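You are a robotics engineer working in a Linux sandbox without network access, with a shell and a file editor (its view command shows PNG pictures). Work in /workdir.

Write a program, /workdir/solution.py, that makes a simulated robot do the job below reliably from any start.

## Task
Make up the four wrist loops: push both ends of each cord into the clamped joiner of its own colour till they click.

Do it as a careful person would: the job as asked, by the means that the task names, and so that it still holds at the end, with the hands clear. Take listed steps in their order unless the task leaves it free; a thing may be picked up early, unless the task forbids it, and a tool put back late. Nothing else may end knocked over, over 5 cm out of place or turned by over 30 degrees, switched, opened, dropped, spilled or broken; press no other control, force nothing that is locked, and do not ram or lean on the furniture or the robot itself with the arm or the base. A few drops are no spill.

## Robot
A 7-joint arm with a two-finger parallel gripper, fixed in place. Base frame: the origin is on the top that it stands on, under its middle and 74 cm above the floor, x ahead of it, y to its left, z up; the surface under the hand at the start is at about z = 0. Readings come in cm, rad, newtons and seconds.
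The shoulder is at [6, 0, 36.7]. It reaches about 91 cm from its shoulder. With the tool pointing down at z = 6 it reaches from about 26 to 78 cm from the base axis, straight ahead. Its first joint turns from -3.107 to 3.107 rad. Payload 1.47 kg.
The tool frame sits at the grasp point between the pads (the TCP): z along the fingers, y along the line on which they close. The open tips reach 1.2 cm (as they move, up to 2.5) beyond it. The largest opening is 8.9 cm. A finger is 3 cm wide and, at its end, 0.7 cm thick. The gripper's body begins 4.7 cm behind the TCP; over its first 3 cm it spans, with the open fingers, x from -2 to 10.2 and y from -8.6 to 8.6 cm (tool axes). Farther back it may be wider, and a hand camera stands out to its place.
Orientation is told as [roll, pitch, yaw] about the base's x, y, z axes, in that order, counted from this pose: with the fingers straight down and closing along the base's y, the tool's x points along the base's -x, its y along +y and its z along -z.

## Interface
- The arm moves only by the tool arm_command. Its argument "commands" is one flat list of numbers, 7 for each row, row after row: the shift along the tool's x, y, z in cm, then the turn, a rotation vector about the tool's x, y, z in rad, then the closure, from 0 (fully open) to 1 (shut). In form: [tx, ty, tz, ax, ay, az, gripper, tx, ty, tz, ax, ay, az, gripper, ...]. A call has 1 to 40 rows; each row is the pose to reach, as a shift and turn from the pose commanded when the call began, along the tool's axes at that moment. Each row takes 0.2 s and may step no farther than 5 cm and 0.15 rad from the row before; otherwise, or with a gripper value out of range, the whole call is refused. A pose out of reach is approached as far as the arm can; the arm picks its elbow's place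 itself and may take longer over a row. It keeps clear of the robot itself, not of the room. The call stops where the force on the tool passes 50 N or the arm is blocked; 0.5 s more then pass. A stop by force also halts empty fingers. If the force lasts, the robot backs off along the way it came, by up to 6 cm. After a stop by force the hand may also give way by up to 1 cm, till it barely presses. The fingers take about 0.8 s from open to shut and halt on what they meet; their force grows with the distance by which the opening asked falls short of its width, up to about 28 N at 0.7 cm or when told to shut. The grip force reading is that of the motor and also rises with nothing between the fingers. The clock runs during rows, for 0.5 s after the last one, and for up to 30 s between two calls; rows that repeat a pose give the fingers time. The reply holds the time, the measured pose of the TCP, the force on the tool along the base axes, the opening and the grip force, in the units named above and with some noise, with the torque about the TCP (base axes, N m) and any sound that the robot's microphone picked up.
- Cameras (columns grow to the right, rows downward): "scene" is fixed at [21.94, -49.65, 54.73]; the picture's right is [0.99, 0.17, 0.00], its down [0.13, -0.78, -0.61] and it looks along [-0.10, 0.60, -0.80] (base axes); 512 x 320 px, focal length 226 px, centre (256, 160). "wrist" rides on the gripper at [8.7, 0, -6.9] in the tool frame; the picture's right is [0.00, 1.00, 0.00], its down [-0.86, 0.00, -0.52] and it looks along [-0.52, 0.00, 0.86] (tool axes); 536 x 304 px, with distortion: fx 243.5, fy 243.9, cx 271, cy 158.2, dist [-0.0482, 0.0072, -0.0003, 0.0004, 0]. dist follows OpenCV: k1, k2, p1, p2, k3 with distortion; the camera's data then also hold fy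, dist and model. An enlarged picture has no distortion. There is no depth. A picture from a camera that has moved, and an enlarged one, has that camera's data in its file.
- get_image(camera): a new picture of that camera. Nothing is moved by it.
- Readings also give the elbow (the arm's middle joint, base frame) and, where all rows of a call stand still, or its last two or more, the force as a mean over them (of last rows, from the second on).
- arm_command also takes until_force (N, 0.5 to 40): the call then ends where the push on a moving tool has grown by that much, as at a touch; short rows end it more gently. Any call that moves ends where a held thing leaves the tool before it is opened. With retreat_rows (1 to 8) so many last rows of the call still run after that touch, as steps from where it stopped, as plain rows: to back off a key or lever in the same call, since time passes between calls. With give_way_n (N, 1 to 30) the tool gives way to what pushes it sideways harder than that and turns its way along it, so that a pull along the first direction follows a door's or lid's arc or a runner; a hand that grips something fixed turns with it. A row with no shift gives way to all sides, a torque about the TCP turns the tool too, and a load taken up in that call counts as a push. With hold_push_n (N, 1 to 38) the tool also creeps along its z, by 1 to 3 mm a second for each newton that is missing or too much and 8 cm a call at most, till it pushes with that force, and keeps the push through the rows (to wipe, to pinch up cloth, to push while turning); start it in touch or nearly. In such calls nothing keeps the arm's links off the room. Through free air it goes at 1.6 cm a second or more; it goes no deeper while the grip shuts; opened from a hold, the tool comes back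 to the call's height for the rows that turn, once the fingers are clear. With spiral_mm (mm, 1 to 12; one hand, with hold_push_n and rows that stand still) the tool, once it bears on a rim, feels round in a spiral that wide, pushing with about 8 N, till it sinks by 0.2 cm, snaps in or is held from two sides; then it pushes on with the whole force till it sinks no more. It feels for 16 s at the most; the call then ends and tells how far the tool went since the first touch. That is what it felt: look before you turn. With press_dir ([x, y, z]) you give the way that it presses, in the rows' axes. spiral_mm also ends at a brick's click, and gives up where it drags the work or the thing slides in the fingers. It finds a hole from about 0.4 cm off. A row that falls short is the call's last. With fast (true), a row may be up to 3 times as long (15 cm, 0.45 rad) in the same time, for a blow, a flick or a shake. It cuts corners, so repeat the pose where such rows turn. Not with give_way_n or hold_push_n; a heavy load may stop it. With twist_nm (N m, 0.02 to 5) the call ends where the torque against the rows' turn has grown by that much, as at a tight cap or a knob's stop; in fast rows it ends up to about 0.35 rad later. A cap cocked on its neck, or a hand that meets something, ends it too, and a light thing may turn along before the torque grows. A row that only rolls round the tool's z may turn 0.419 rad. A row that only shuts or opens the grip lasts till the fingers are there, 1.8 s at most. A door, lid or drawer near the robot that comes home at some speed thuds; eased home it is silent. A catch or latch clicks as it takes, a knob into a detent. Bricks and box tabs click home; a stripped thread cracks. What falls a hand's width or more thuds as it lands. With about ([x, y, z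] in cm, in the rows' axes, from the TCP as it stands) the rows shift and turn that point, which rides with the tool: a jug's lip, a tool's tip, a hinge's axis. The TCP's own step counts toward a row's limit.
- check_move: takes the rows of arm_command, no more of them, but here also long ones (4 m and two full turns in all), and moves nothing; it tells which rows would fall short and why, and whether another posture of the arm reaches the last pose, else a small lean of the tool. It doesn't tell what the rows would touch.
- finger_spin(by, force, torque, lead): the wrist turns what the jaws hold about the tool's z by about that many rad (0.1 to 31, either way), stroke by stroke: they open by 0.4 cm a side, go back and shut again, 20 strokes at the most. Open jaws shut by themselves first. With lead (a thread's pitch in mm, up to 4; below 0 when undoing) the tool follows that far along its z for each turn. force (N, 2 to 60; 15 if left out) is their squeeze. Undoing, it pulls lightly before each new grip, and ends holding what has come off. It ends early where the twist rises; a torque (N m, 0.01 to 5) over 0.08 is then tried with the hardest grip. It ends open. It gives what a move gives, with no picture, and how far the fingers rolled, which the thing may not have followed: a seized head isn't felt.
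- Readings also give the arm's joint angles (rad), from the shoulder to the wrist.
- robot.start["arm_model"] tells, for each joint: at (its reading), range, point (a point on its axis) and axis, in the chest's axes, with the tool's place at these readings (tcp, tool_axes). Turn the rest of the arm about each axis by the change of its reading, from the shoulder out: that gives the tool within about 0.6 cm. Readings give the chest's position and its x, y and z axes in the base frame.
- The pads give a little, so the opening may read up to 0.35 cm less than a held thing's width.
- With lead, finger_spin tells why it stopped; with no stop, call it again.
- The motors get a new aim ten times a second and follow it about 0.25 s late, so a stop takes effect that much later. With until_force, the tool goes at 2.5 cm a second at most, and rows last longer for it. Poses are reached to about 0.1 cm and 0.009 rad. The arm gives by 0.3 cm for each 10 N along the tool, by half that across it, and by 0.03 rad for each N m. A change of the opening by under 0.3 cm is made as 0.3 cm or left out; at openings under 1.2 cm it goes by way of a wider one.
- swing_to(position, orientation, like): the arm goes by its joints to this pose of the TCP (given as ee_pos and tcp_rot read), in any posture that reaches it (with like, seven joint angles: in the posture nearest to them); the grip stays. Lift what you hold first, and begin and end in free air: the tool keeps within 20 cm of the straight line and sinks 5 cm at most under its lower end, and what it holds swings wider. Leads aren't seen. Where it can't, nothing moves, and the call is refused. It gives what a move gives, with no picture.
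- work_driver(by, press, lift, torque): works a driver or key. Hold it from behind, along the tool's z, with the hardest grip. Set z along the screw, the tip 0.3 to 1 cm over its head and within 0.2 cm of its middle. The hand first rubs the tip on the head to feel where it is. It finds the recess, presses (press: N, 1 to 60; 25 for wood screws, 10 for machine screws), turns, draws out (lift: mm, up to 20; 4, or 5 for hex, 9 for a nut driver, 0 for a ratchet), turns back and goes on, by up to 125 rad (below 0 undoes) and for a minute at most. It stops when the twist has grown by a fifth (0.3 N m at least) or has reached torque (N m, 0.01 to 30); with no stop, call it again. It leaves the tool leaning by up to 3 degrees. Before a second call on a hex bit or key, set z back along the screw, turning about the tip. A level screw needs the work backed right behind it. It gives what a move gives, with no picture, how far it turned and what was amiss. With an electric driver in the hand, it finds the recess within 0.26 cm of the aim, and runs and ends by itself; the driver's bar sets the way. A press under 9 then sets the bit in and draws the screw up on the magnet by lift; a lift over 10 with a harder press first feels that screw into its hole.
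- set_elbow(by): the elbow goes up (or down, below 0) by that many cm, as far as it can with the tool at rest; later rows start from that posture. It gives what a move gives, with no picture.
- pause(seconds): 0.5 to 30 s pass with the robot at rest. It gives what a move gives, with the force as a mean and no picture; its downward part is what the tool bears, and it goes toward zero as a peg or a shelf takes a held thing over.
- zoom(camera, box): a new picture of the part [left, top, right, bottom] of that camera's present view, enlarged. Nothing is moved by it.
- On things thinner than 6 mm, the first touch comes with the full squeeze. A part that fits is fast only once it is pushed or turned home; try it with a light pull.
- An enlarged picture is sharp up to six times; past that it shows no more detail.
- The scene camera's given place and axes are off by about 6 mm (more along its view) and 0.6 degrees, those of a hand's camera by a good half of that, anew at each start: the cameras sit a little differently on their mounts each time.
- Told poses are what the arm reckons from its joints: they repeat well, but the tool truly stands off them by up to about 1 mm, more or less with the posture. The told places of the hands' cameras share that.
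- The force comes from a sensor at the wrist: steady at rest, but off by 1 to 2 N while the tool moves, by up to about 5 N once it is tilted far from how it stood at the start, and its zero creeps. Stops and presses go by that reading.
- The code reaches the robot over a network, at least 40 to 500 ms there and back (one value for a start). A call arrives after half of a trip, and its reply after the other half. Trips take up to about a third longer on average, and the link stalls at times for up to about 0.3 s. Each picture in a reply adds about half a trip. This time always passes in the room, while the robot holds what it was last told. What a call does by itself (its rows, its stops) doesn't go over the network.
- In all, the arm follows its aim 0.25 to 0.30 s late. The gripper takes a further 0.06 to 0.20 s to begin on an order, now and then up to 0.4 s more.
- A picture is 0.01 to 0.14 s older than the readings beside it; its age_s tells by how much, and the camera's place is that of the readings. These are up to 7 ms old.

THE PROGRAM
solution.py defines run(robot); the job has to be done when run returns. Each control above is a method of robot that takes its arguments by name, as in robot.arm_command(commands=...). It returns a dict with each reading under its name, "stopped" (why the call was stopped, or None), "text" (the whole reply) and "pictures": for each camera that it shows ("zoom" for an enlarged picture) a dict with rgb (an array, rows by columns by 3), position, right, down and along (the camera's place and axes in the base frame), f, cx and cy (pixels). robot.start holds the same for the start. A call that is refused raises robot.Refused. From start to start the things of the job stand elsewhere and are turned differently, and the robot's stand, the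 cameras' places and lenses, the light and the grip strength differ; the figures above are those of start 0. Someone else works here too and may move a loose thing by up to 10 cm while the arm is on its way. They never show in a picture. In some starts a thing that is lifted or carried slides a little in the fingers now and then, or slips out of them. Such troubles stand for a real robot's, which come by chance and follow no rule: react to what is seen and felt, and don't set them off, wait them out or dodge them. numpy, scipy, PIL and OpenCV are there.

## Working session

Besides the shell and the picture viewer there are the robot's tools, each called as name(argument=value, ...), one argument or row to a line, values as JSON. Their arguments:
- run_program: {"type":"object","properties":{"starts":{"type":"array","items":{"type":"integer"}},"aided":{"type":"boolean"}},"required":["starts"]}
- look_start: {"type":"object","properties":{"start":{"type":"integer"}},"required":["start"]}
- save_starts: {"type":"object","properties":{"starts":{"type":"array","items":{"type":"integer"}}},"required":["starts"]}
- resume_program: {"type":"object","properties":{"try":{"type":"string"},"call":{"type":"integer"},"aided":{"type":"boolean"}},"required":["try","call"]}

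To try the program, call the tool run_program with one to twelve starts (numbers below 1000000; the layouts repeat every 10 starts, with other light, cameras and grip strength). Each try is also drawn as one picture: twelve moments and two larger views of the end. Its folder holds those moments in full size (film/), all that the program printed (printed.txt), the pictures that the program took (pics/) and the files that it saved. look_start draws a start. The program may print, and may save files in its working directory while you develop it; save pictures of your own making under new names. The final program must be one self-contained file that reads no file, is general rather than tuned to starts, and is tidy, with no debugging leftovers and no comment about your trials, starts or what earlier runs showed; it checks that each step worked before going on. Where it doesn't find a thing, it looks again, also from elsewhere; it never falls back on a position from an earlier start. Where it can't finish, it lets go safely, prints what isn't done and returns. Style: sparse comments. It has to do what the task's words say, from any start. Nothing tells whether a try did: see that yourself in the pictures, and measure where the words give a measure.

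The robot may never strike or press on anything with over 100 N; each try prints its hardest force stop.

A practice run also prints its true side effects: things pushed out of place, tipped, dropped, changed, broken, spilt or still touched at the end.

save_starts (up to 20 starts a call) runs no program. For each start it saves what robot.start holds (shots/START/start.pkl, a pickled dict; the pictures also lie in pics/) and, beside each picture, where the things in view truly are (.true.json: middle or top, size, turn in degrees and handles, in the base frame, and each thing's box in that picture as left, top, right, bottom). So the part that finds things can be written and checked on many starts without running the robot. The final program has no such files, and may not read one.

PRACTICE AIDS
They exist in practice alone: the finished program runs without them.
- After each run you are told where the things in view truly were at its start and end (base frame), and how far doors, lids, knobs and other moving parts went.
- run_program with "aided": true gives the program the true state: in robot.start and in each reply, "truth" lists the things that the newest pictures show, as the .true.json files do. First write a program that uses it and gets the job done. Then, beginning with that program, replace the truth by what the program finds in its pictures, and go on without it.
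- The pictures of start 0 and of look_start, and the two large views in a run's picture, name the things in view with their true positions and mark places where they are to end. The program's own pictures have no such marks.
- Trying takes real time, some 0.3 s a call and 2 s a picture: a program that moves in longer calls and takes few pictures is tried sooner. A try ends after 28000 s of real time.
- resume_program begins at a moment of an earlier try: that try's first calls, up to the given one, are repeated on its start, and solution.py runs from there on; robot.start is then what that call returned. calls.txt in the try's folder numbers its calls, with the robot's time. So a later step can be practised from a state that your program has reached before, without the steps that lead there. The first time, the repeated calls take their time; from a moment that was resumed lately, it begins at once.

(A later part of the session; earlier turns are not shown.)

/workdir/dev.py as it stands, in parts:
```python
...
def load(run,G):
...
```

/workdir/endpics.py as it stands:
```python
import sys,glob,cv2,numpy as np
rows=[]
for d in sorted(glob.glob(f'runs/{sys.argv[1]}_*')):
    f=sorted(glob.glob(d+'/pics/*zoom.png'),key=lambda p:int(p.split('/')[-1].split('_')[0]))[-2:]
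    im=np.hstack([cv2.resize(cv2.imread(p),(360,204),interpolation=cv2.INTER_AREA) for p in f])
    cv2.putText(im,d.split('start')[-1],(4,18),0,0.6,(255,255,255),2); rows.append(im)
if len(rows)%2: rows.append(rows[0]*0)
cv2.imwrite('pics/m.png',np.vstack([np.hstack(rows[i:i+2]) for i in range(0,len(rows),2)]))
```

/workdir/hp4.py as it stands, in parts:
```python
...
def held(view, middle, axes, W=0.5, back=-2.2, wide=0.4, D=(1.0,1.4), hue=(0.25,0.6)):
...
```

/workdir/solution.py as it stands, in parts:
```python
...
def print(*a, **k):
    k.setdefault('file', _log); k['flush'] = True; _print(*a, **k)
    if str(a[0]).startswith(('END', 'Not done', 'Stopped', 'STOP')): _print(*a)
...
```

View /workdir/pics/m.png

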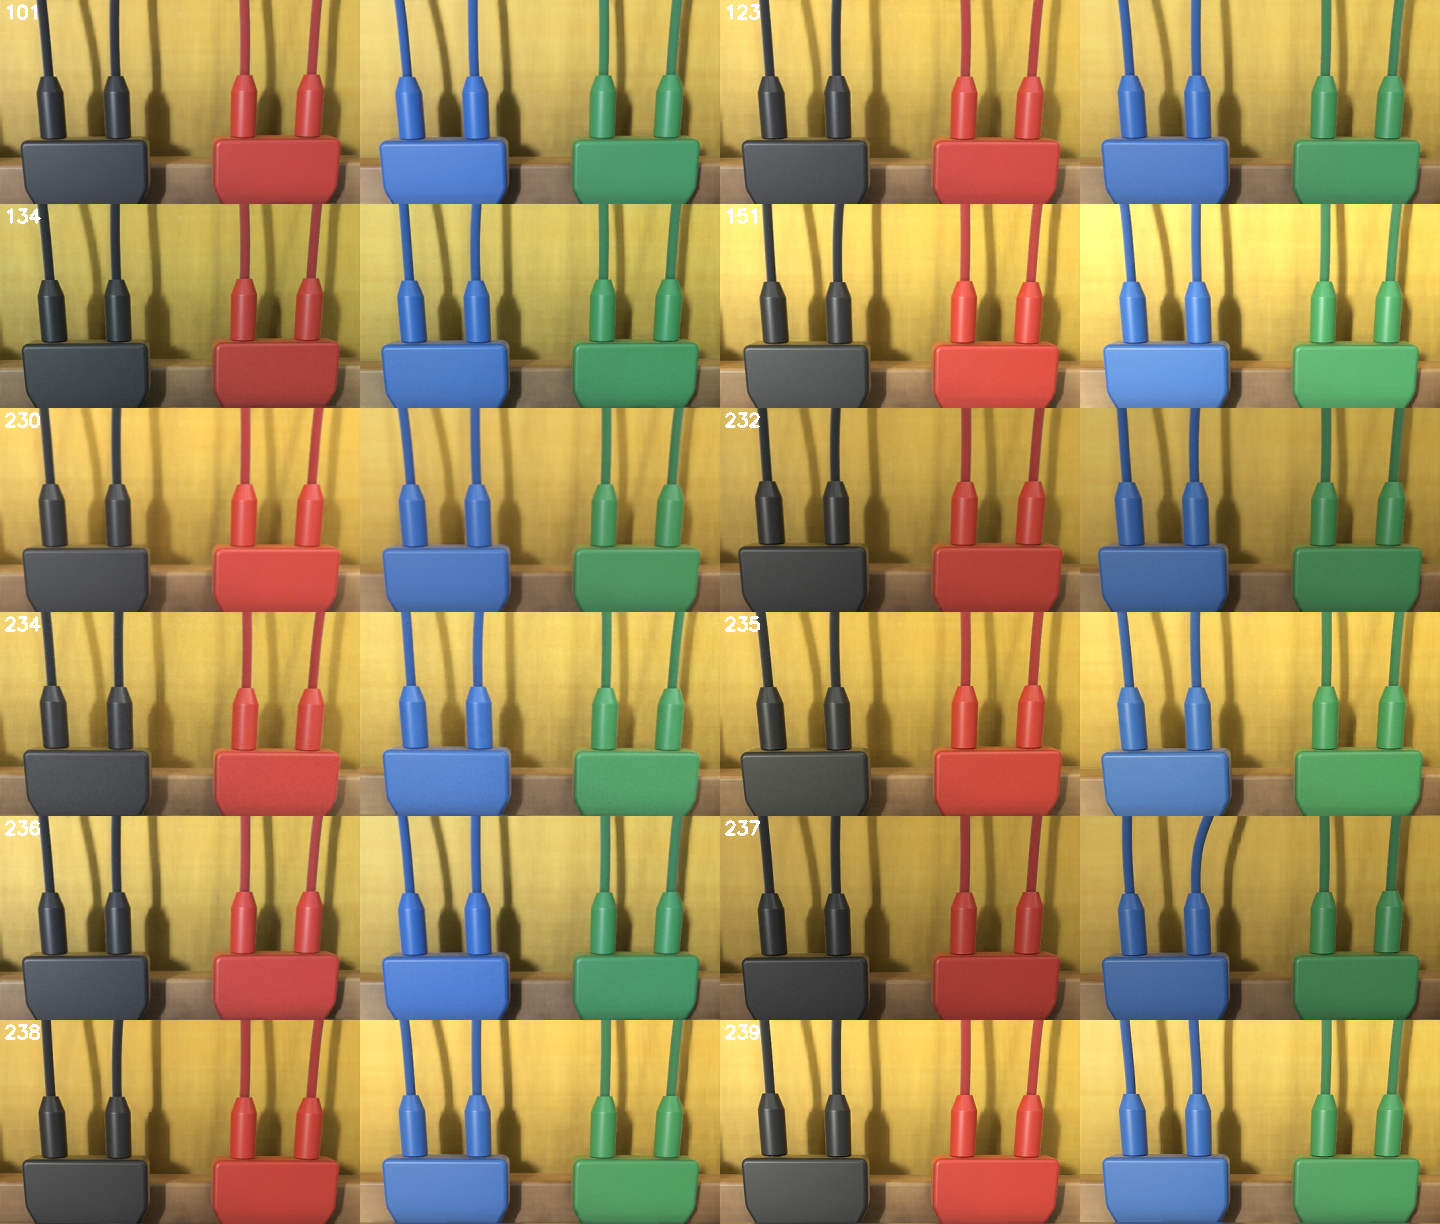

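View /workdir/runs/041_start239/film.png

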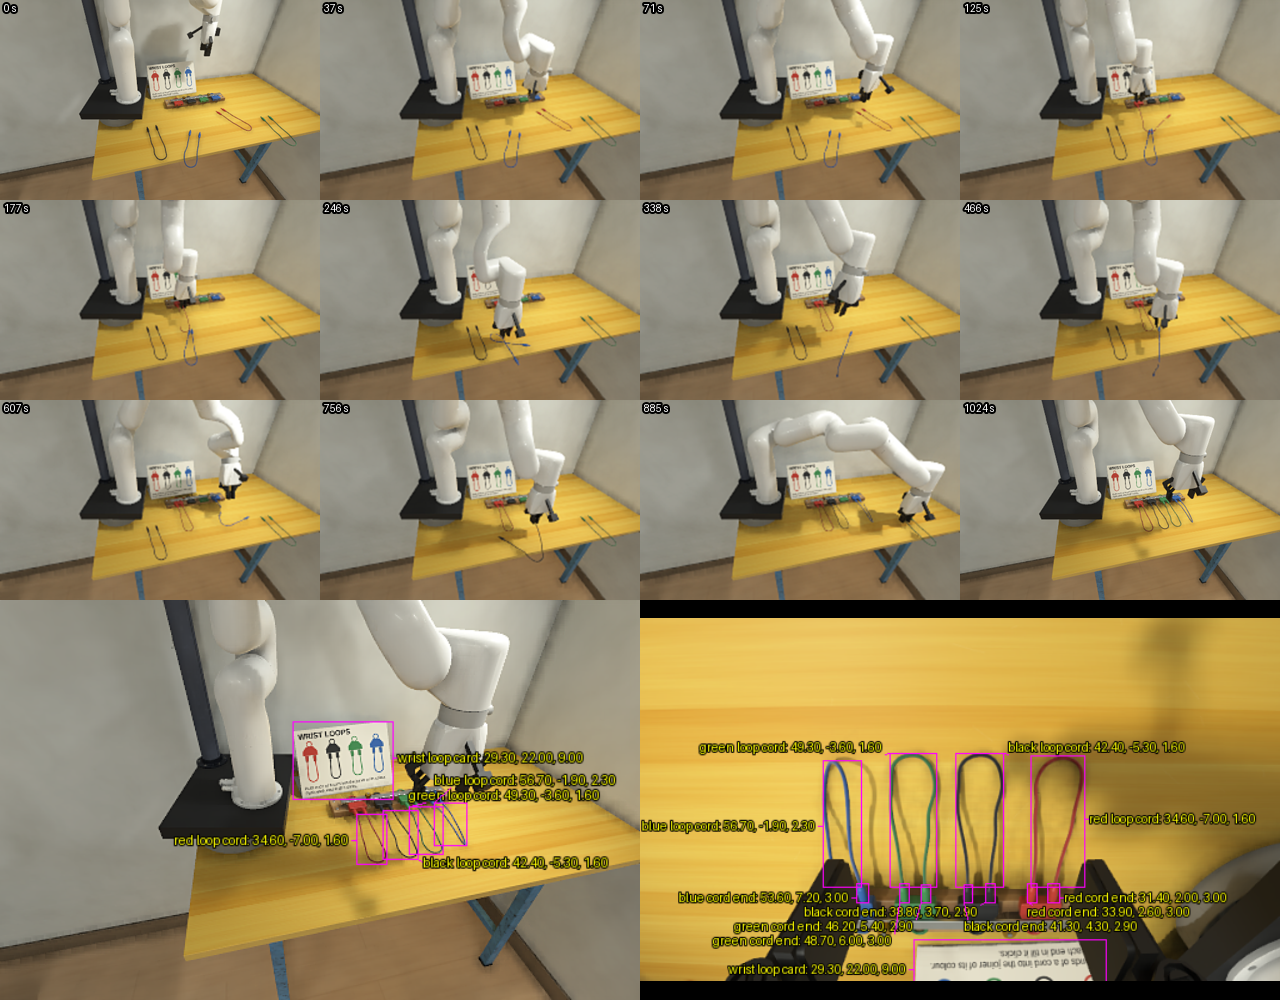

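```bash
cd /workdir && cp -r parts parts_041 && cat parts/[a-e]_*.py > solution.py && cp solution.py final_v2.py && diff final_v1.py solution.py | grep -c '^[<>]'; awk 'length>120' solution.py | wc -l; grep -c -E "_Proxy|open\(|truth|pickle" solution.py; python -c "import solution; print(solution.run)"; md5sum solution.py
```

```text
9
0
0
<function run at 0x7fe0d2058720>
26b49edbdabb3b25ae3bc6c2b552e9d6  solution.py
```

run_program(
  starts=[5310,7421,9532,11643,13754,15865,17976,20087,22198,24309,26414,28529],
)

```text
start 5310: the program ran to its end; ended at 637 s after 414 calls; force stops 0; side effects: none; picture: runs/042_start5310/film.png
truly, at the start (base frame, cm): red loop cord middle [54.7, -23.6, 0.3]; red cord end middle [49.7, -15.0, 0.5], turned 17.0 degrees; red cord end middle [54.0, -13.7, 0.5], turned 17.0 degrees; black loop cord middle [9.7, -29.6, 0.2]; black cord end middle [9.4, -19.7, 0.5], turned -11.0 degrees; black cord end middle [13.7, -20.5, 0.5], turned -11.0 degrees; green loop cord middle [78.5, -14.6, 0.3]; blue loop cord middle [19.1, -14.6, 0.3]
truly, at the end (base frame, cm): red loop cord middle [31.4, -13.1, 1.6]; red cord end middle [29.9, -3.7, 3.0], turned 2.0 degrees; red cord end middle [32.5, -3.5, 3.0], turned 3.0 degrees; black loop cord middle [39.5, -12.8, 1.6]; black cord end middle [37.5, -3.3, 3.0], turned 3.0 degrees; black cord end middle [40.1, -3.2, 2.9], turned 3.0 degrees; green loop cord middle [46.6, -12.5, 1.6]; green cord end middle [45.1, -3.0, 2.9], turned 2.0 degrees; green cord end middle [47.7, -2.9, 3.0], turned 3.0 degrees; blue loop cord middle [54.8, -12.1, 1.6]; blue cord end middle [52.7, -2.7, 3.0], turned 3.0 degrees; blue cord end middle [55.3, -2.5, 3.0], turned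 3.0 degrees; wrist loop card middle [34.2, 16.2, 9.0], turned 3.0 degrees

start 7421: the program ran to its end; ended at 792 s after 448 calls; force stops 0; side effects: none; picture: runs/042_start7421/film.png
truly, at the start (base frame, cm): red loop cord middle [49.5, -30.7, 0.3]; red cord end middle [47.8, -20.9, 0.5], turned -3.0 degrees; red cord end middle [52.2, -21.2, 0.5], turned -3.0 degrees; black loop cord middle [10.0, -29.9, 0.3]; black cord end middle [5.9, -20.8, 0.5], turned 12.0 degrees; black cord end middle [10.2, -19.9, 0.5], turned 12.0 degrees; green loop cord middle [70.8, -35.4, 0.3]; green cord end middle [67.8, -25.9, 0.5], turned 5.0 degrees; green cord end middle [72.2, -25.5, 0.5], turned 5.0 degrees; blue loop cord middle [18.6, -15.2, 0.3]; wrist loop card middle [46.5, 8.2, 9.0], turned -8.0 degrees
truly, at the end (base frame, cm): red loop cord middle [27.7, -17.5, 1.6]; red cord end middle [27.6, -7.9, 3.0], turned -6.0 degrees; red cord end middle [30.2, -8.1, 3.0], turned -6.0 degrees; black loop cord middle [35.7, -18.4, 1.6]; black cord end middle [35.1, -8.7, 2.9], turned -6.0 degrees; black cord end middle [37.7, -8.9, 2.9], turned -6.0 degrees; green loop cord middle [42.7, -19.1, 1.6]; green cord end middle [42.7, -9.5, 2.9], turned -6.0 degrees; green cord end middle [45.3, -9.8, 3.0], turned -6.0 degrees; blue loop cord middle [50.9, -20.0, 1.6]; blue cord end middle [50.3, -10.4, 2.9], turned -6.0 degrees; blue cord end middle [52.8, -10.6, 2.9], turned -6.0 degrees; wrist loop card middle [46.5, 8.2, 9.0], turned -8.0 degrees

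start 9532: the program ran to its end; ended at 617 s after 443 calls; force stops 0; side effects: none; picture: runs/042_start9532/film.png
truly, at the start (base frame, cm): red loop cord middle [61.6, -16.3, 0.3]; red cord end middle [64.8, -6.9, 0.5], turned -32.0 degrees; red cord end middle [68.6, -9.3, 0.5], turned -32.0 degrees; black loop cord middle [8.8, -24.5, 0.3]; green loop cord middle [77.8, -8.7, 0.3]; green cord end middle [75.0, 0.8, 0.5], turned 4.0 degrees; green cord end middle [79.4, 1.1, 0.5], turned 4.0 degrees; blue loop cord middle [35.7, -18.3, 0.3]; blue cord end middle [31.4, -9.4, 0.5], turned 13.0 degrees; blue cord end middle [35.7, -8.4, 0.5], turned 13.0 degrees; wrist loop card middle [44.4, 14.5, 9.0], turned 6.0 degrees
truly, at the end (base frame, cm): red loop cord middle [32.9, -13.3, 1.6]; red cord end middle [31.1, -3.9, 2.9], turned 4.0 degrees; red cord end middle [33.7, -3.7, 3.0], turned 4.0 degrees; black loop cord middle [40.9, -12.8, 1.6]; black cord end middle [38.7, -3.4, 3.0], turned 4.0 degrees; black cord end middle [41.3, -3.2, 3.0], turned 4.0 degrees; green loop cord middle [48.0, -12.4, 1.6]; green cord end middle [46.3, -2.9, 2.9], turned 4.0 degrees; green cord end middle [48.9, -2.7, 3.0], turned 4.0 degrees; blue loop cord middle [55.6, -11.8, 1.6]; blue cord end middle [53.9, -2.4, 3.0], turned 4.0 degrees; blue cord end middle [56.5, -2.2, 3.0], turned 4.0 degrees; wrist loop card middle [44.4, 14.5, 9.0], turned 6.0 degrees

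start 11643: the program ran to its end; ended at 649 s after 444 calls; force stops 0; side effects: none; picture: runs/042_start11643/film.png
truly, at the start (base frame, cm): red loop cord middle [48.1, -36.2, 0.3]; red cord end middle [47.7, -26.3, 0.5], turned -11.0 degrees; red cord end middle [52.0, -27.1, 0.5], turned -11.0 degrees; black loop cord middle [8.9, -32.7, 0.2]; green loop cord middle [74.6, -26.0, 0.3]; green cord end middle [71.6, -16.5, 0.5], turned 5.0 degrees; green cord end middle [76.0, -16.2, 0.5], turned 5.0 degrees; blue loop cord middle [29.6, -33.4, 0.3]; wrist loop card middle [42.3, 7.7, 9.0], turned -10.0 degrees
truly, at the end (base frame, cm): red loop cord middle [29.6, -19.8, 1.6]; red cord end middle [30.2, -10.2, 3.0], turned -11.0 degrees; red cord end middle [32.8, -10.7, 3.0], turned -11.0 degrees; black loop cord middle [36.8, -21.2, 1.6]; black cord end middle [37.7, -11.7, 2.9], turned -11.0 degrees; black cord end middle [40.2, -12.2, 2.9], turned -11.0 degrees; green loop cord middle [44.3, -22.7, 1.6]; green cord end middle [45.1, -13.1, 3.0], turned -11.0 degrees; green cord end middle [47.7, -13.6, 3.0], turned -11.0 degrees; blue loop cord middle [52.3, -24.3, 1.6]; blue cord end middle [52.6, -14.6, 3.0], turned -11.0 degrees; blue cord end middle [55.1, -15.1, 2.9], turned -11.0 degrees; wrist loop card middle [42.3, 7.7, 9.0], turned -10.0 degrees

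start 13754: the program ran to its end; ended at 839 s after 564 calls; force stops 0; side effects: none; picture: runs/042_start13754/film.png
truly, at the start (base frame, cm): red loop cord middle [35.1, -21.7, 0.2]; red cord end middle [25.9, -25.6, 0.5], turned 100.0 degrees; red cord end middle [25.2, -21.3, 0.5], turned 100.0 degrees; black loop cord middle [15.3, -73.3, 0.3]; black cord end middle [5.4, -72.4, 0.5], turned 72.0 degrees; black cord end middle [6.8, -68.2, 0.5], turned 72.0 degrees; green loop cord middle [26.4, -8.3, 0.3]; blue loop cord middle [17.2, -52.6, 0.3]; blue cord end middle [10.6, -60.0, 0.5], turned 125.0 degrees; blue cord end middle [8.0, -56.5, 0.5], turned 125.0 degrees
truly, at the end (base frame, cm): red loop cord middle [18.6, -47.1, 1.6]; red cord end middle [9.1, -48.7, 2.9], turned 92.0 degrees; red cord end middle [9.0, -46.1, 3.0], turned 92.0 degrees; black loop cord middle [18.3, -39.2, 1.6]; black cord end middle [8.8, -41.1, 3.0], turned 92.0 degrees; black cord end middle [8.7, -38.5, 3.0], turned 93.0 degrees; green loop cord middle [17.9, -32.0, 1.6]; green cord end middle [8.4, -33.5, 3.0], turned 92.0 degrees; green cord end middle [8.3, -30.9, 3.0], turned 93.0 degrees; blue loop cord middle [17.6, -24.3, 1.6]; blue cord end middle [8.1, -25.9, 3.0], turned 93.0 degrees; blue cord end middle [8.0, -23.3, 2.9], turned 93.0 degrees; wrist loop card middle [-11.7, -43.5, 9.0], turned 92.0 degrees

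start 15865: the program ran to its end; ended at 679 s after 426 calls; force stops 0; side effects: none; picture: runs/042_start15865/film.png
truly, at the start (base frame, cm): red loop cord middle [75.2, -8.9, 0.3]; red cord end middle [67.7, -2.5, 0.5], turned 36.0 degrees; red cord end middle [71.2, 0.1, 0.5], turned 36.0 degrees; black loop cord middle [19.4, -18.0, 0.3]; green loop cord middle [71.5, -24.6, 0.3]; green cord end middle [73.9, -14.9, 0.5], turned -27.0 degrees; green cord end middle [77.9, -16.9, 0.5], turned -27.0 degrees; blue loop cord middle [31.9, -33.3, 0.2]; blue cord end middle [26.0, -25.3, 0.5], turned 23.0 degrees; blue cord end middle [30.1, -23.5, 0.5], turned 23.0 degrees
truly, at the end (base frame, cm): red loop cord middle [30.8, -15.9, 1.6]; red cord end middle [29.9, -6.4, 3.0], turned -1.0 degrees; red cord end middle [32.5, -6.4, 3.0], turned -1.0 degrees; black loop cord middle [38.9, -16.1, 1.6]; black cord end middle [37.5, -6.5, 2.9], turned -1.0 degrees; black cord end middle [40.1, -6.6, 2.9], turned -1.0 degrees; green loop cord middle [46.0, -16.3, 1.6]; green cord end middle [45.1, -6.7, 2.9], turned -1.0 degrees; green cord end middle [47.7, -6.7, 3.0], turned -1.0 degrees; blue loop cord middle [54.2, -16.4, 1.6]; blue cord end middle [52.7, -6.8, 2.9], turned -1.0 degrees; blue cord end middle [55.3, -6.9, 2.9], turned -1.0 degrees; wrist loop card middle [49.0, 11.6, 9.0], turned 4.0 degrees

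start 17976: the program ran to its end; ended at 693 s after 446 calls; force stops 0; side effects: none; picture: runs/042_start17976/film.png
truly, at the start (base frame, cm): red loop cord middle [61.2, -2.1, 0.3]; red cord end middle [56.9, 6.8, 0.5], turned 12.0 degrees; red cord end middle [61.2, 7.8, 0.5], turned 12.0 degrees; black loop cord middle [8.9, -27.3, 0.3]; black cord end middle [4.2, -18.6, 0.5], turned 15.0 degrees; black cord end middle [8.5, -17.4, 0.5], turned 15.0 degrees; green loop cord middle [70.8, -7.3, 0.3]; green cord end middle [64.0, -0.1, 0.5], turned 30.0 degrees; green cord end middle [67.6, 2.1, 0.5], turned 32.0 degrees; blue loop cord middle [18.4, -24.8, 0.3]; wrist loop card middle [38.4, 19.6, 9.0], turned 0.0 degrees
truly, at the end (base frame, cm): red loop cord middle [26.6, -11.0, 1.6]; red cord end middle [26.7, -1.3, 3.0], turned 9.0 degrees; black loop cord middle [34.6, -9.8, 1.6]; black cord end middle [31.6, -0.6, 2.9], turned 9.0 degrees; black cord end middle [34.2, -0.2, 3.0], turned 9.0 degrees; green loop cord middle [41.6, -8.7, 1.6]; green cord end middle [39.1, 0.6, 3.0], turned 9.0 degrees; green cord end middle [41.7, 1.0, 3.0], turned 9.0 degrees; blue loop cord middle [49.6, -7.5, 1.6]; blue cord end middle [46.6, 1.7, 3.0], turned 9.0 degrees; blue cord end middle [49.2, 2.1, 3.0], turned 9.0 degrees; wrist loop card middle [38.4, 19.6, 9.0], turned 0.0 degrees

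start 20087: the program ran to its end; ended at 680 s after 469 calls; force stops 0; side effects: none; picture: runs/042_start20087/film.png
truly, at the start (base frame, cm): red loop cord middle [65.3, -29.3, 0.2]; red cord end middle [58.7, -21.9, 0.5], turned 28.0 degrees; red cord end middle [62.6, -19.8, 0.5], turned 28.0 degrees; black loop cord middle [17.9, -16.7, 0.3]; green loop cord middle [78.4, -12.3, 0.3]; green cord end middle [74.0, -3.4, 0.5], turned 14.0 degrees; green cord end middle [78.3, -2.4, 0.5], turned 14.0 degrees; blue loop cord middle [21.2, -8.6, 0.4]; wrist loop card middle [42.2, 16.2, 9.0], turned 1.0 degrees
truly, at the end (base frame, cm): red loop cord middle [31.8, -12.9, 1.6]; red cord end middle [30.2, -3.5, 2.9], turned 3.0 degrees; red cord end middle [32.8, -3.3, 3.0], turned 3.0 degrees; black loop cord middle [39.0, -12.5, 1.6]; black cord end middle [37.8, -3.0, 3.0], turned 3.0 degrees; black cord end middle [40.4, -2.9, 2.9], turned 3.0 degrees; green loop cord middle [46.9, -12.1, 1.6]; green cord end middle [45.4, -2.6, 2.9], turned 3.0 degrees; green cord end middle [48.0, -2.5, 3.0], turned 3.0 degrees; blue loop cord middle [53.3, -11.5, 1.6]; blue cord end middle [53.0, -2.2, 2.9], turned 3.0 degrees; blue cord end middle [55.6, -2.0, 3.0], turned 3.0 degrees; wrist loop card middle [42.2, 16.2, 9.0], turned 1.0 degrees

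start 22198: the program ran to its end; ended at 670 s after 439 calls; force stops 0; side effects: none; picture: runs/042_start22198/film.png
truly, at the start (base frame, cm): red loop cord middle [57.7, -4.1, 0.3]; red cord end middle [60.7, 5.4, 0.5], turned -31.0 degrees; red cord end middle [64.5, 3.2, 0.5], turned -31.0 degrees; black loop cord middle [7.6, -23.9, 0.3]; black cord end middle [8.9, -14.0, 0.5], turned -20.0 degrees; black cord end middle [13.0, -15.5, 0.5], turned -20.0 degrees; green loop cord middle [72.5, -19.7, 0.3]; green cord end middle [70.9, -9.9, 0.5], turned -3.0 degrees; green cord end middle [75.3, -10.1, 0.5], turned -3.0 degrees; blue loop cord middle [19.9, -30.0, 0.2]; blue cord end middle [21.6, -20.2, 0.5], turned -22.0 degrees; blue cord end middle [25.7, -21.9, 0.5], turned -22.0 degrees; wrist loop card middle [37.6, 16.4, 9.0], turned 6.0 degrees
truly, at the end (base frame, cm): red loop cord middle [27.5, -11.0, 1.5]; red cord end middle [28.7, -1.4, 2.9], turned 1.0 degrees; black loop cord middle [34.8, -10.8, 1.6]; black cord end middle [33.7, -1.3, 2.9], turned 2.0 degrees; black cord end middle [36.3, -1.2, 2.9], turned 2.0 degrees; green loop cord middle [42.7, -10.6, 1.6]; green cord end middle [41.3, -1.0, 3.0], turned 1.0 degrees; green cord end middle [43.9, -1.0, 3.0], turned 2.0 degrees; blue loop cord middle [50.8, -10.3, 1.6]; blue cord end middle [48.9, -0.8, 3.0], turned 2.0 degrees; blue cord end middle [51.5, -0.8, 3.0], turned 2.0 degrees; wrist loop card middle [37.6, 16.4, 9.0], turned 6.0 degrees

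start 24309: the program ran to its end; ended at 631 s after 455 calls; force stops 0; side effects: none; picture: runs/042_start24309/film.png
truly, at the start (base frame, cm): red loop cord middle [61.1, -7.3, 0.3]; red cord end middle [53.5, -0.9, 0.5], turned 37.0 degrees; red cord end middle [57.0, 1.7, 0.5], turned 37.0 degrees; black loop cord middle [21.0, -21.8, 0.3]; black cord end middle [16.1, -13.2, 0.5], turned 17.0 degrees; black cord end middle [20.3, -11.9, 0.5], turned 17.0 degrees; green loop cord middle [78.8, -14.7, 0.2]; green cord end middle [74.9, -5.5, 0.5], turned 10.0 degrees; green cord end middle [79.2, -4.7, 0.5], turned 10.0 degrees; blue loop cord middle [35.0, -25.0, 0.2]; blue cord end middle [40.0, -16.4, 0.5], turned -18.0 degrees; wrist loop card middle [29.3, 22.0, 9.0], turned 16.0 degrees
truly, at the end (base frame, cm): red loop cord middle [34.6, -7.0, 1.6]; red cord end middle [31.4, 2.0, 3.0], turned 13.0 degrees; red cord end middle [33.9, 2.6, 2.9], turned 13.0 degrees; black loop cord middle [42.4, -5.3, 1.6]; black cord end middle [38.8, 3.7, 3.0], turned 13.0 degrees; black cord end middle [41.3, 4.3, 3.0], turned 13.0 degrees; green loop cord middle [49.4, -3.6, 1.6]; green cord end middle [46.2, 5.5, 3.0], turned 13.0 degrees; green cord end middle [48.7, 6.0, 3.0], turned 13.0 degrees; blue loop cord middle [57.3, -1.8, 1.6]; blue cord end middle [53.6, 7.2, 3.0], turned 13.0 degrees; blue cord end middle [56.1, 7.8, 3.0], turned 13.0 degrees; wrist loop card middle [29.3, 22.0, 9.0], turned 16.0 degrees

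start 26414: the program ran to its end; ended at 688 s after 504 calls; force stops 0; side effects: none; picture: runs/042_start26414/film.png
truly, at the start (base frame, cm): red loop cord middle [35.1, -21.7, 0.2]; red cord end middle [25.9, -25.6, 0.5], turned 100.0 degrees; red cord end middle [25.2, -21.3, 0.5], turned 100.0 degrees; black loop cord middle [15.3, -73.3, 0.3]; black cord end middle [5.4, -72.4, 0.5], turned 72.0 degrees; black cord end middle [6.8, -68.2, 0.5], turned 72.0 degrees; green loop cord middle [26.4, -8.3, 0.3]; blue loop cord middle [17.2, -52.6, 0.3]; blue cord end middle [10.6, -60.0, 0.5], turned 125.0 degrees; blue cord end middle [8.0, -56.5, 0.5], turned 125.0 degrees
truly, at the end (base frame, cm): red loop cord middle [18.6, -47.1, 1.6]; red cord end middle [9.1, -48.7, 3.0], turned 92.0 degrees; red cord end middle [9.0, -46.1, 3.0], turned 92.0 degrees; black loop cord middle [18.3, -39.1, 1.6]; black cord end middle [8.8, -41.1, 3.0], turned 92.0 degrees; black cord end middle [8.7, -38.5, 3.0], turned 93.0 degrees; green loop cord middle [17.9, -32.0, 1.6]; green cord end middle [8.4, -33.5, 3.0], turned 92.0 degrees; green cord end middle [8.3, -30.9, 3.0], turned 93.0 degrees; blue loop cord middle [17.6, -24.4, 1.6]; blue cord end middle [8.1, -25.9, 3.0], turned 92.0 degrees; blue cord end middle [8.0, -23.3, 2.9], turned 93.0 degrees; wrist loop card middle [-11.7, -43.5, 9.0], turned 92.0 degrees

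start 28529: the program ran to its end; ended at 749 s after 437 calls; force stops 0; side effects: none; picture: runs/042_start28529/film.png
truly, at the start (base frame, cm): red loop cord middle [61.1, -7.3, 0.3]; red cord end middle [53.5, -0.9, 0.5], turned 37.0 degrees; red cord end middle [57.0, 1.7, 0.5], turned 37.0 degrees; black loop cord middle [21.0, -21.8, 0.3]; black cord end middle [16.1, -13.2, 0.5], turned 17.0 degrees; black cord end middle [20.3, -11.9, 0.5], turned 17.0 degrees; green loop cord middle [78.8, -14.7, 0.2]; green cord end middle [74.9, -5.5, 0.5], turned 10.0 degrees; green cord end middle [79.2, -4.7, 0.5], turned 10.0 degrees; blue loop cord middle [35.0, -25.0, 0.2]; blue cord end middle [35.8, -15.1, 0.5], turned -18.0 degrees; blue cord end middle [40.0, -16.4, 0.5], turned -18.0 degrees
truly, at the end (base frame, cm): red loop cord middle [34.6, -7.0, 1.6]; red cord end middle [31.4, 2.0, 2.9], turned 13.0 degrees; red cord end middle [33.9, 2.6, 3.0], turned 13.0 degrees; black loop cord middle [42.3, -5.3, 1.6]; black cord end middle [38.8, 3.7, 2.9], turned 13.0 degrees; black cord end middle [41.3, 4.3, 2.9], turned 13.0 degrees; green loop cord middle [49.4, -3.6, 1.6]; green cord end middle [46.2, 5.5, 3.0], turned 13.0 degrees; green cord end middle [48.7, 6.0, 3.0], turned 13.0 degrees; blue loop cord middle [57.3, -1.7, 1.6]; blue cord end middle [53.6, 7.2, 3.0], turned 13.0 degrees; blue cord end middle [56.1, 7.8, 2.9], turned 13.0 degrees; wrist loop card middle [29.3, 22.0, 9.0], turned 16.0 degrees
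```

```bash
cd /workdir && md5sum solution.py final_v2.py runs/042_start5310/solution.py && for d in runs/042_*; do echo -n "$(wc -c < $d/printed.txt) "; done; echo; python endpics.py 042; ls runs/042_start13754/pics | wc -l; f=$(ls runs/042_start13754/pics/*zoom.json | sed -n 20p); echo $f; head -c 700 $f; echo; awk '{print $4}' runs/042_start13754/calls.txt | sort | uniq -c
```

```text
26b49edbdabb3b25ae3bc6c2b552e9d6  solution.py
26b49edbdabb3b25ae3bc6c2b552e9d6  final_v2.py
26b49edbdabb3b25ae3bc6c2b552e9d6  runs/042_start5310/solution.py
0 0 0 0 0 0 0 0 0 0 0 0 
122
runs/042_start13754/pics/161_zoom.json
{"position": [24.06, -25.25, 12.05], "right": [0.0411, -0.9991, -0.002], "down": [-0.8538, -0.036, 0.5193], "along": [-0.519, -0.0196, -0.8546], "f": 907.7, "cx": 268.1, "cy": -100.7, "age_s": 0.036}
    353 arm_command
     13 check_move
      1 get_image
     44 pause
     95 swing_to
     58 zoom
```

View /workdir/pics/m.png

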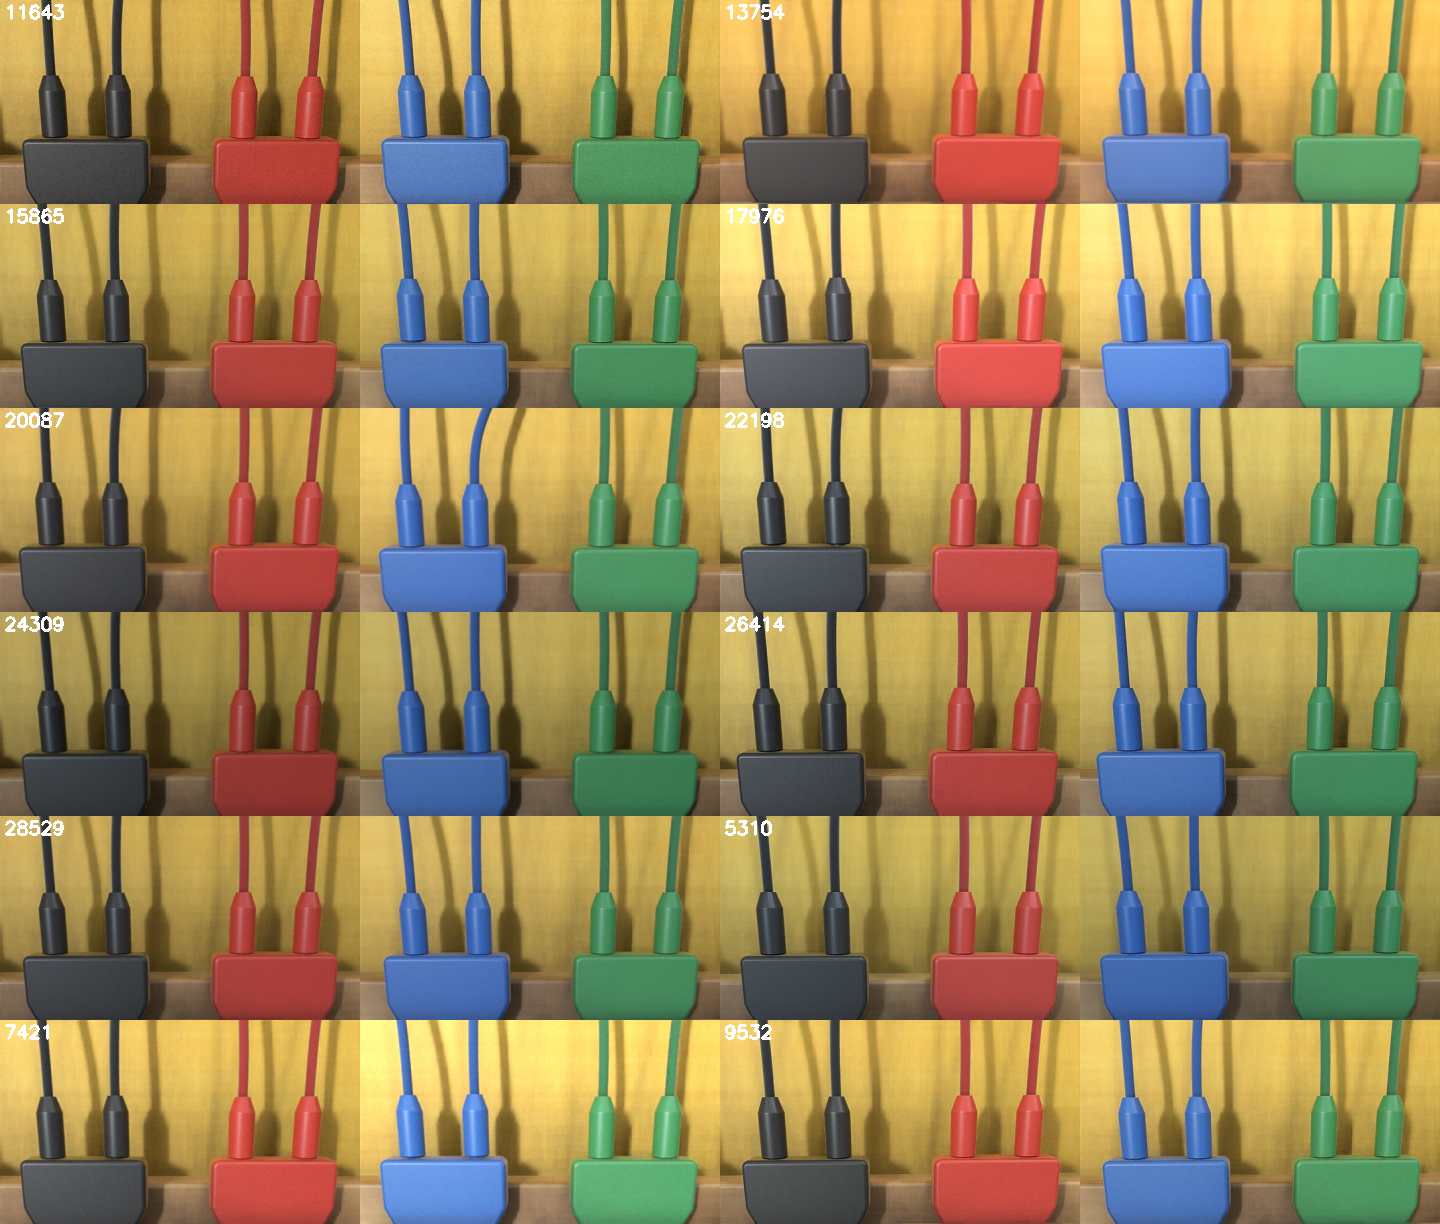

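```bash
cd /workdir && cat > held.py <<'E'
import glob,json,cv2,numpy as np
rows=[]
for d in sorted(glob.glob('runs/042_*')):
    fs=sorted(glob.glob(d+'/pics/*zoom.json'),key=lambda p:int(p.split('/')[-1].split('_')[0]))
    calls=[l.split()[3] for l in open(d+'/calls.txt') if len(l.split())>3]
    zi=[i for i,c in enumerate(calls) if c=='zoom']
    seq='';ims=[]
    for f,i in zip(fs,zi):
        z=json.load(open(f))['position'][2]
        k='g' if calls[i-1]=='check_move' else 'H' if z<12.6 and seq[-1:]=='g' else 'P' if seq[-1:]=='H' and calls[i-2]=='zoom' else '.'
        seq+=k
        if k=='H': ims.append(cv2.resize(cv2.imread(f[:-4]+'png')[:,116:420],(110,110),interpolation=cv2.INTER_AREA))
    print(d.split('start')[-1].rjust(6),len(fs)==len(zi),'grips',seq.count('g'),'carried',seq.count('H'),'pushes',seq.count('P'),seq)
    im=np.hstack(ims+[np.zeros((110,110,3),np.uint8)]*(11-len(ims)))
    cv2.putText(im,d.split('start')[-1],(1110,60),0,0.6,(255,255,255),2); rows.append(im)
cv2.imwrite('pics/held.png',np.vstack(rows))
E
python held.py
```

```text
 11643 True grips 9 carried 8 pushes 8 ............gHP.gHP.g.gHP.gHP.gHP.gHP.gHP.gHP...
 13754 True grips 13 carried 8 pushes 8 ............g.gHP.gHP.g.gHP.gHP.g...gHP.gHP.g.gHP.g.gHP...
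 15865 True grips 8 carried 8 pushes 8 ............gHP.gHP.gHP.gHP.gHP.gHP.gHP.gHP...
 17976 True grips 9 carried 8 pushes 8 ............gHP.gHP.gHP.gHP.g..gHP.gHP.gHP.gHP...
 20087 True grips 10 carried 8 pushes 8 ...........g..gHP.gHP.g.gHP.gHP.gHP.gHP.gHP.gHP...
 22198 True grips 9 carried 8 pushes 8 ............gHP.gHP.gHP.gHP.g.gHP.gHP.gHP.gHP...
 24309 True grips 9 carried 8 pushes 8 ...........gHP.gHP.gHP.gHP.g..gHP.gHP.gHP.gHP...
 26414 True grips 11 carried 8 pushes 8 ............g.gHP.gHP.g.gHP.gHP.g....gHP.gHP.gHP.gHP...
 28529 True grips 9 carried 8 pushes 8 ...........gHP.gHP.gHP.gHP.g.gHP.gHP.gHP.gHP...
  5310 True grips 8 carried 8 pushes 8 ...........gHP.gHP.gHP.gHP.gHP.gHP.gHP.gHP...
  7421 True grips 9 carried 8 pushes 8 ...........gHP.gHP.g.gHP.gHP.gHP.gHP.gHP.gHP...
  9532 True grips 9 carried 8 pushes 8 ............gHP.gHP.gHP.gHP.gHP.gHP.g..gHP.gHP...
```

View /workdir/pics/held.png

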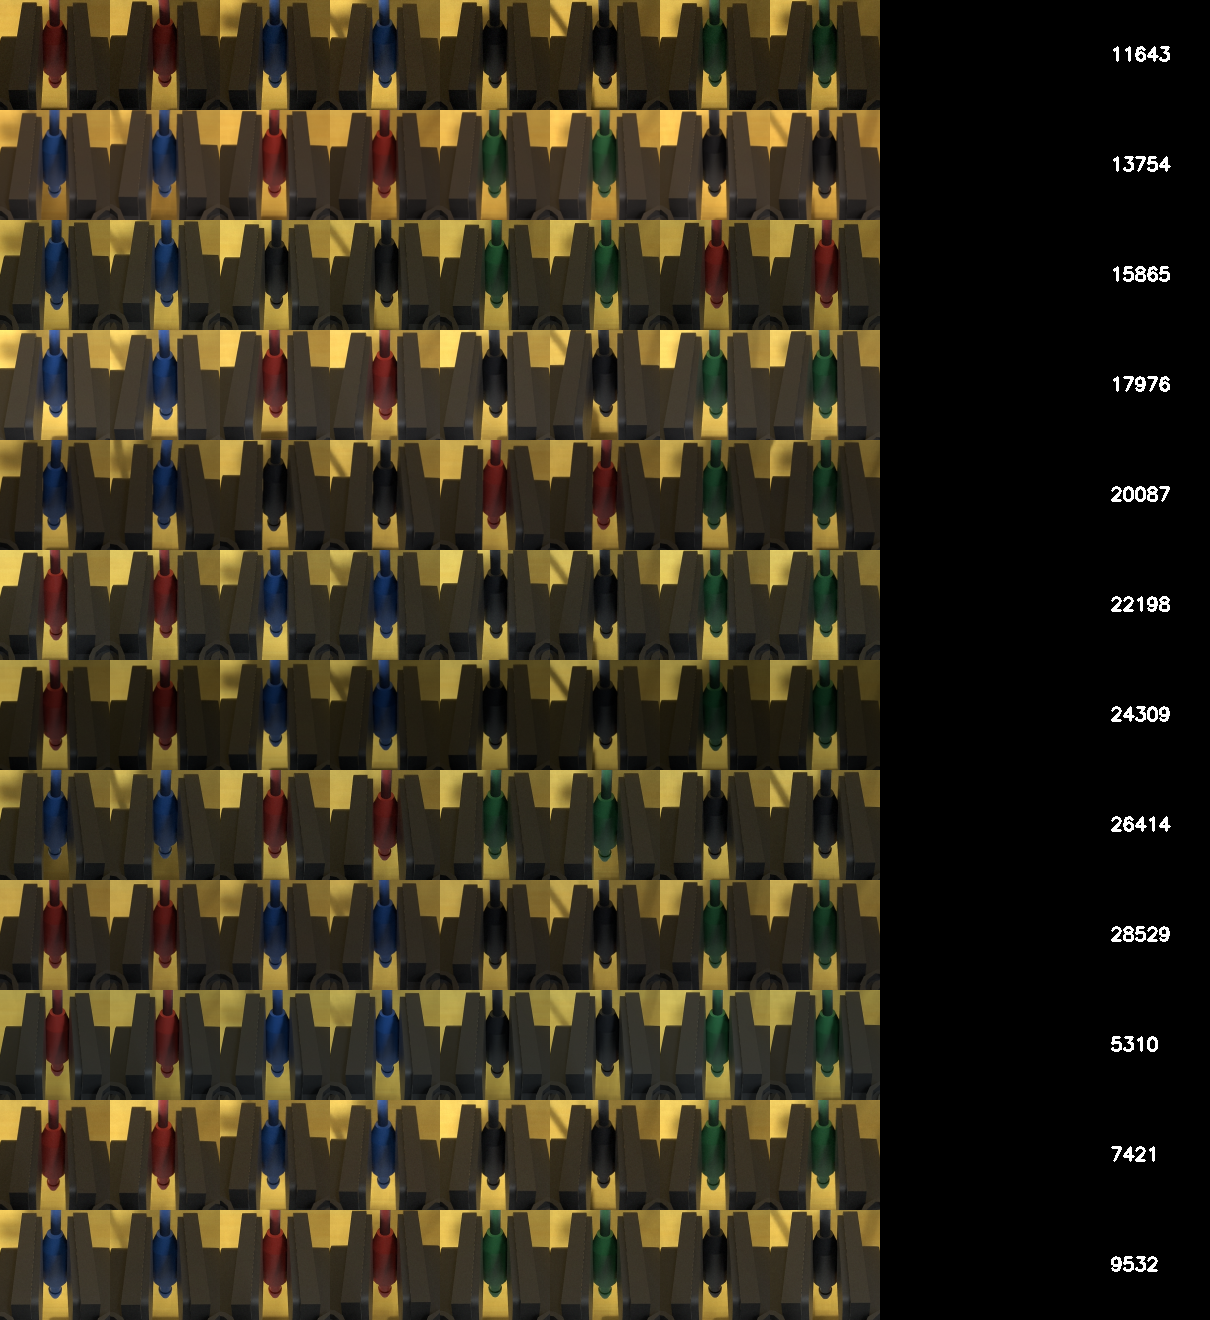

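```bash
cd /workdir && cat > extra.py <<'E'
import glob,json,cv2,numpy as np
ims=[]
for d in sorted(glob.glob('runs/042_*')):
    fs=sorted(glob.glob(d+'/pics/*zoom.json'),key=lambda p:int(p.split('/')[-1].split('_')[0]))
    calls=[l.split()[3] for l in open(d+'/calls.txt') if len(l.split())>3]
    zi=[i for i,c in enumerate(calls) if c=='zoom']
    for f,g,i in zip(fs,fs[1:],zi):
        if calls[i-1]=='check_move' and json.load(open(g))['position'][2]>12.6:
            im=cv2.resize(cv2.imread(f[:-4]+'png'),(268,152),interpolation=cv2.INTER_AREA)
            cv2.circle(im,(134,76),16,(255,255,255),1)
            cv2.putText(im,d.split('start')[-1],(4,16),0,0.5,(255,255,255),2); ims.append(im)
print(len(ims)); ims+=[ims[0]*0]*(-len(ims)%5)
cv2.imwrite('pics/extra.png',np.vstack([np.hstack(ims[i:i+5]) for i in range(0,len(ims),5)]))
E
python extra.py
```

```text
17
```

View /workdir/pics/extra.png

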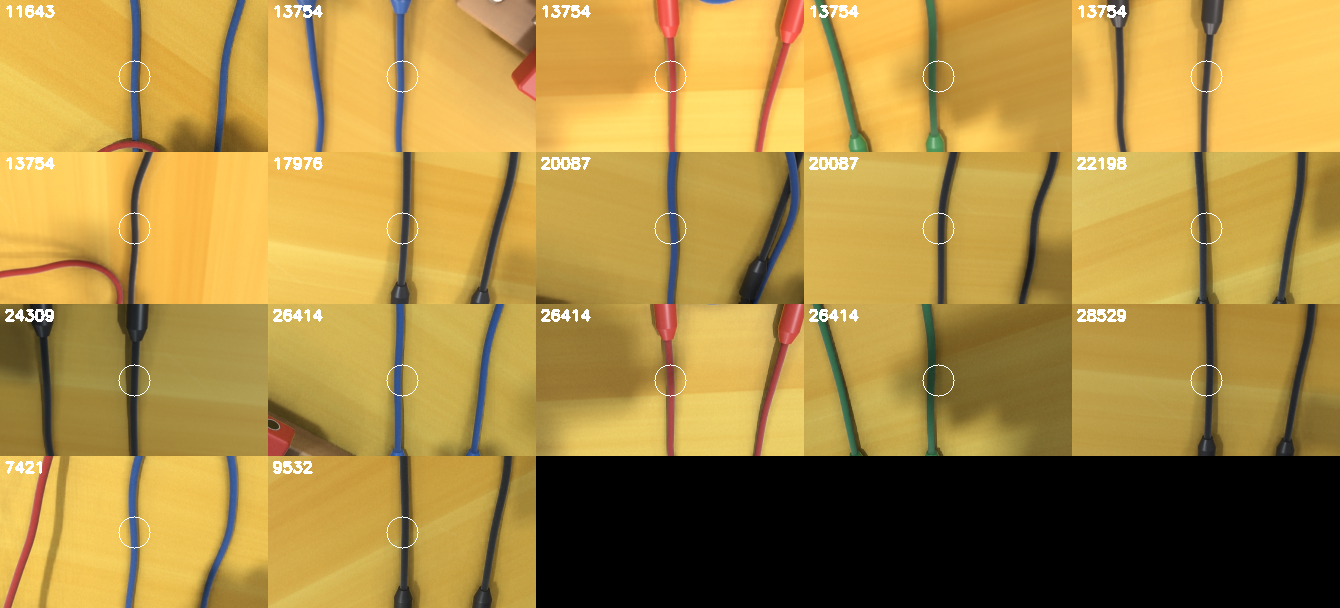

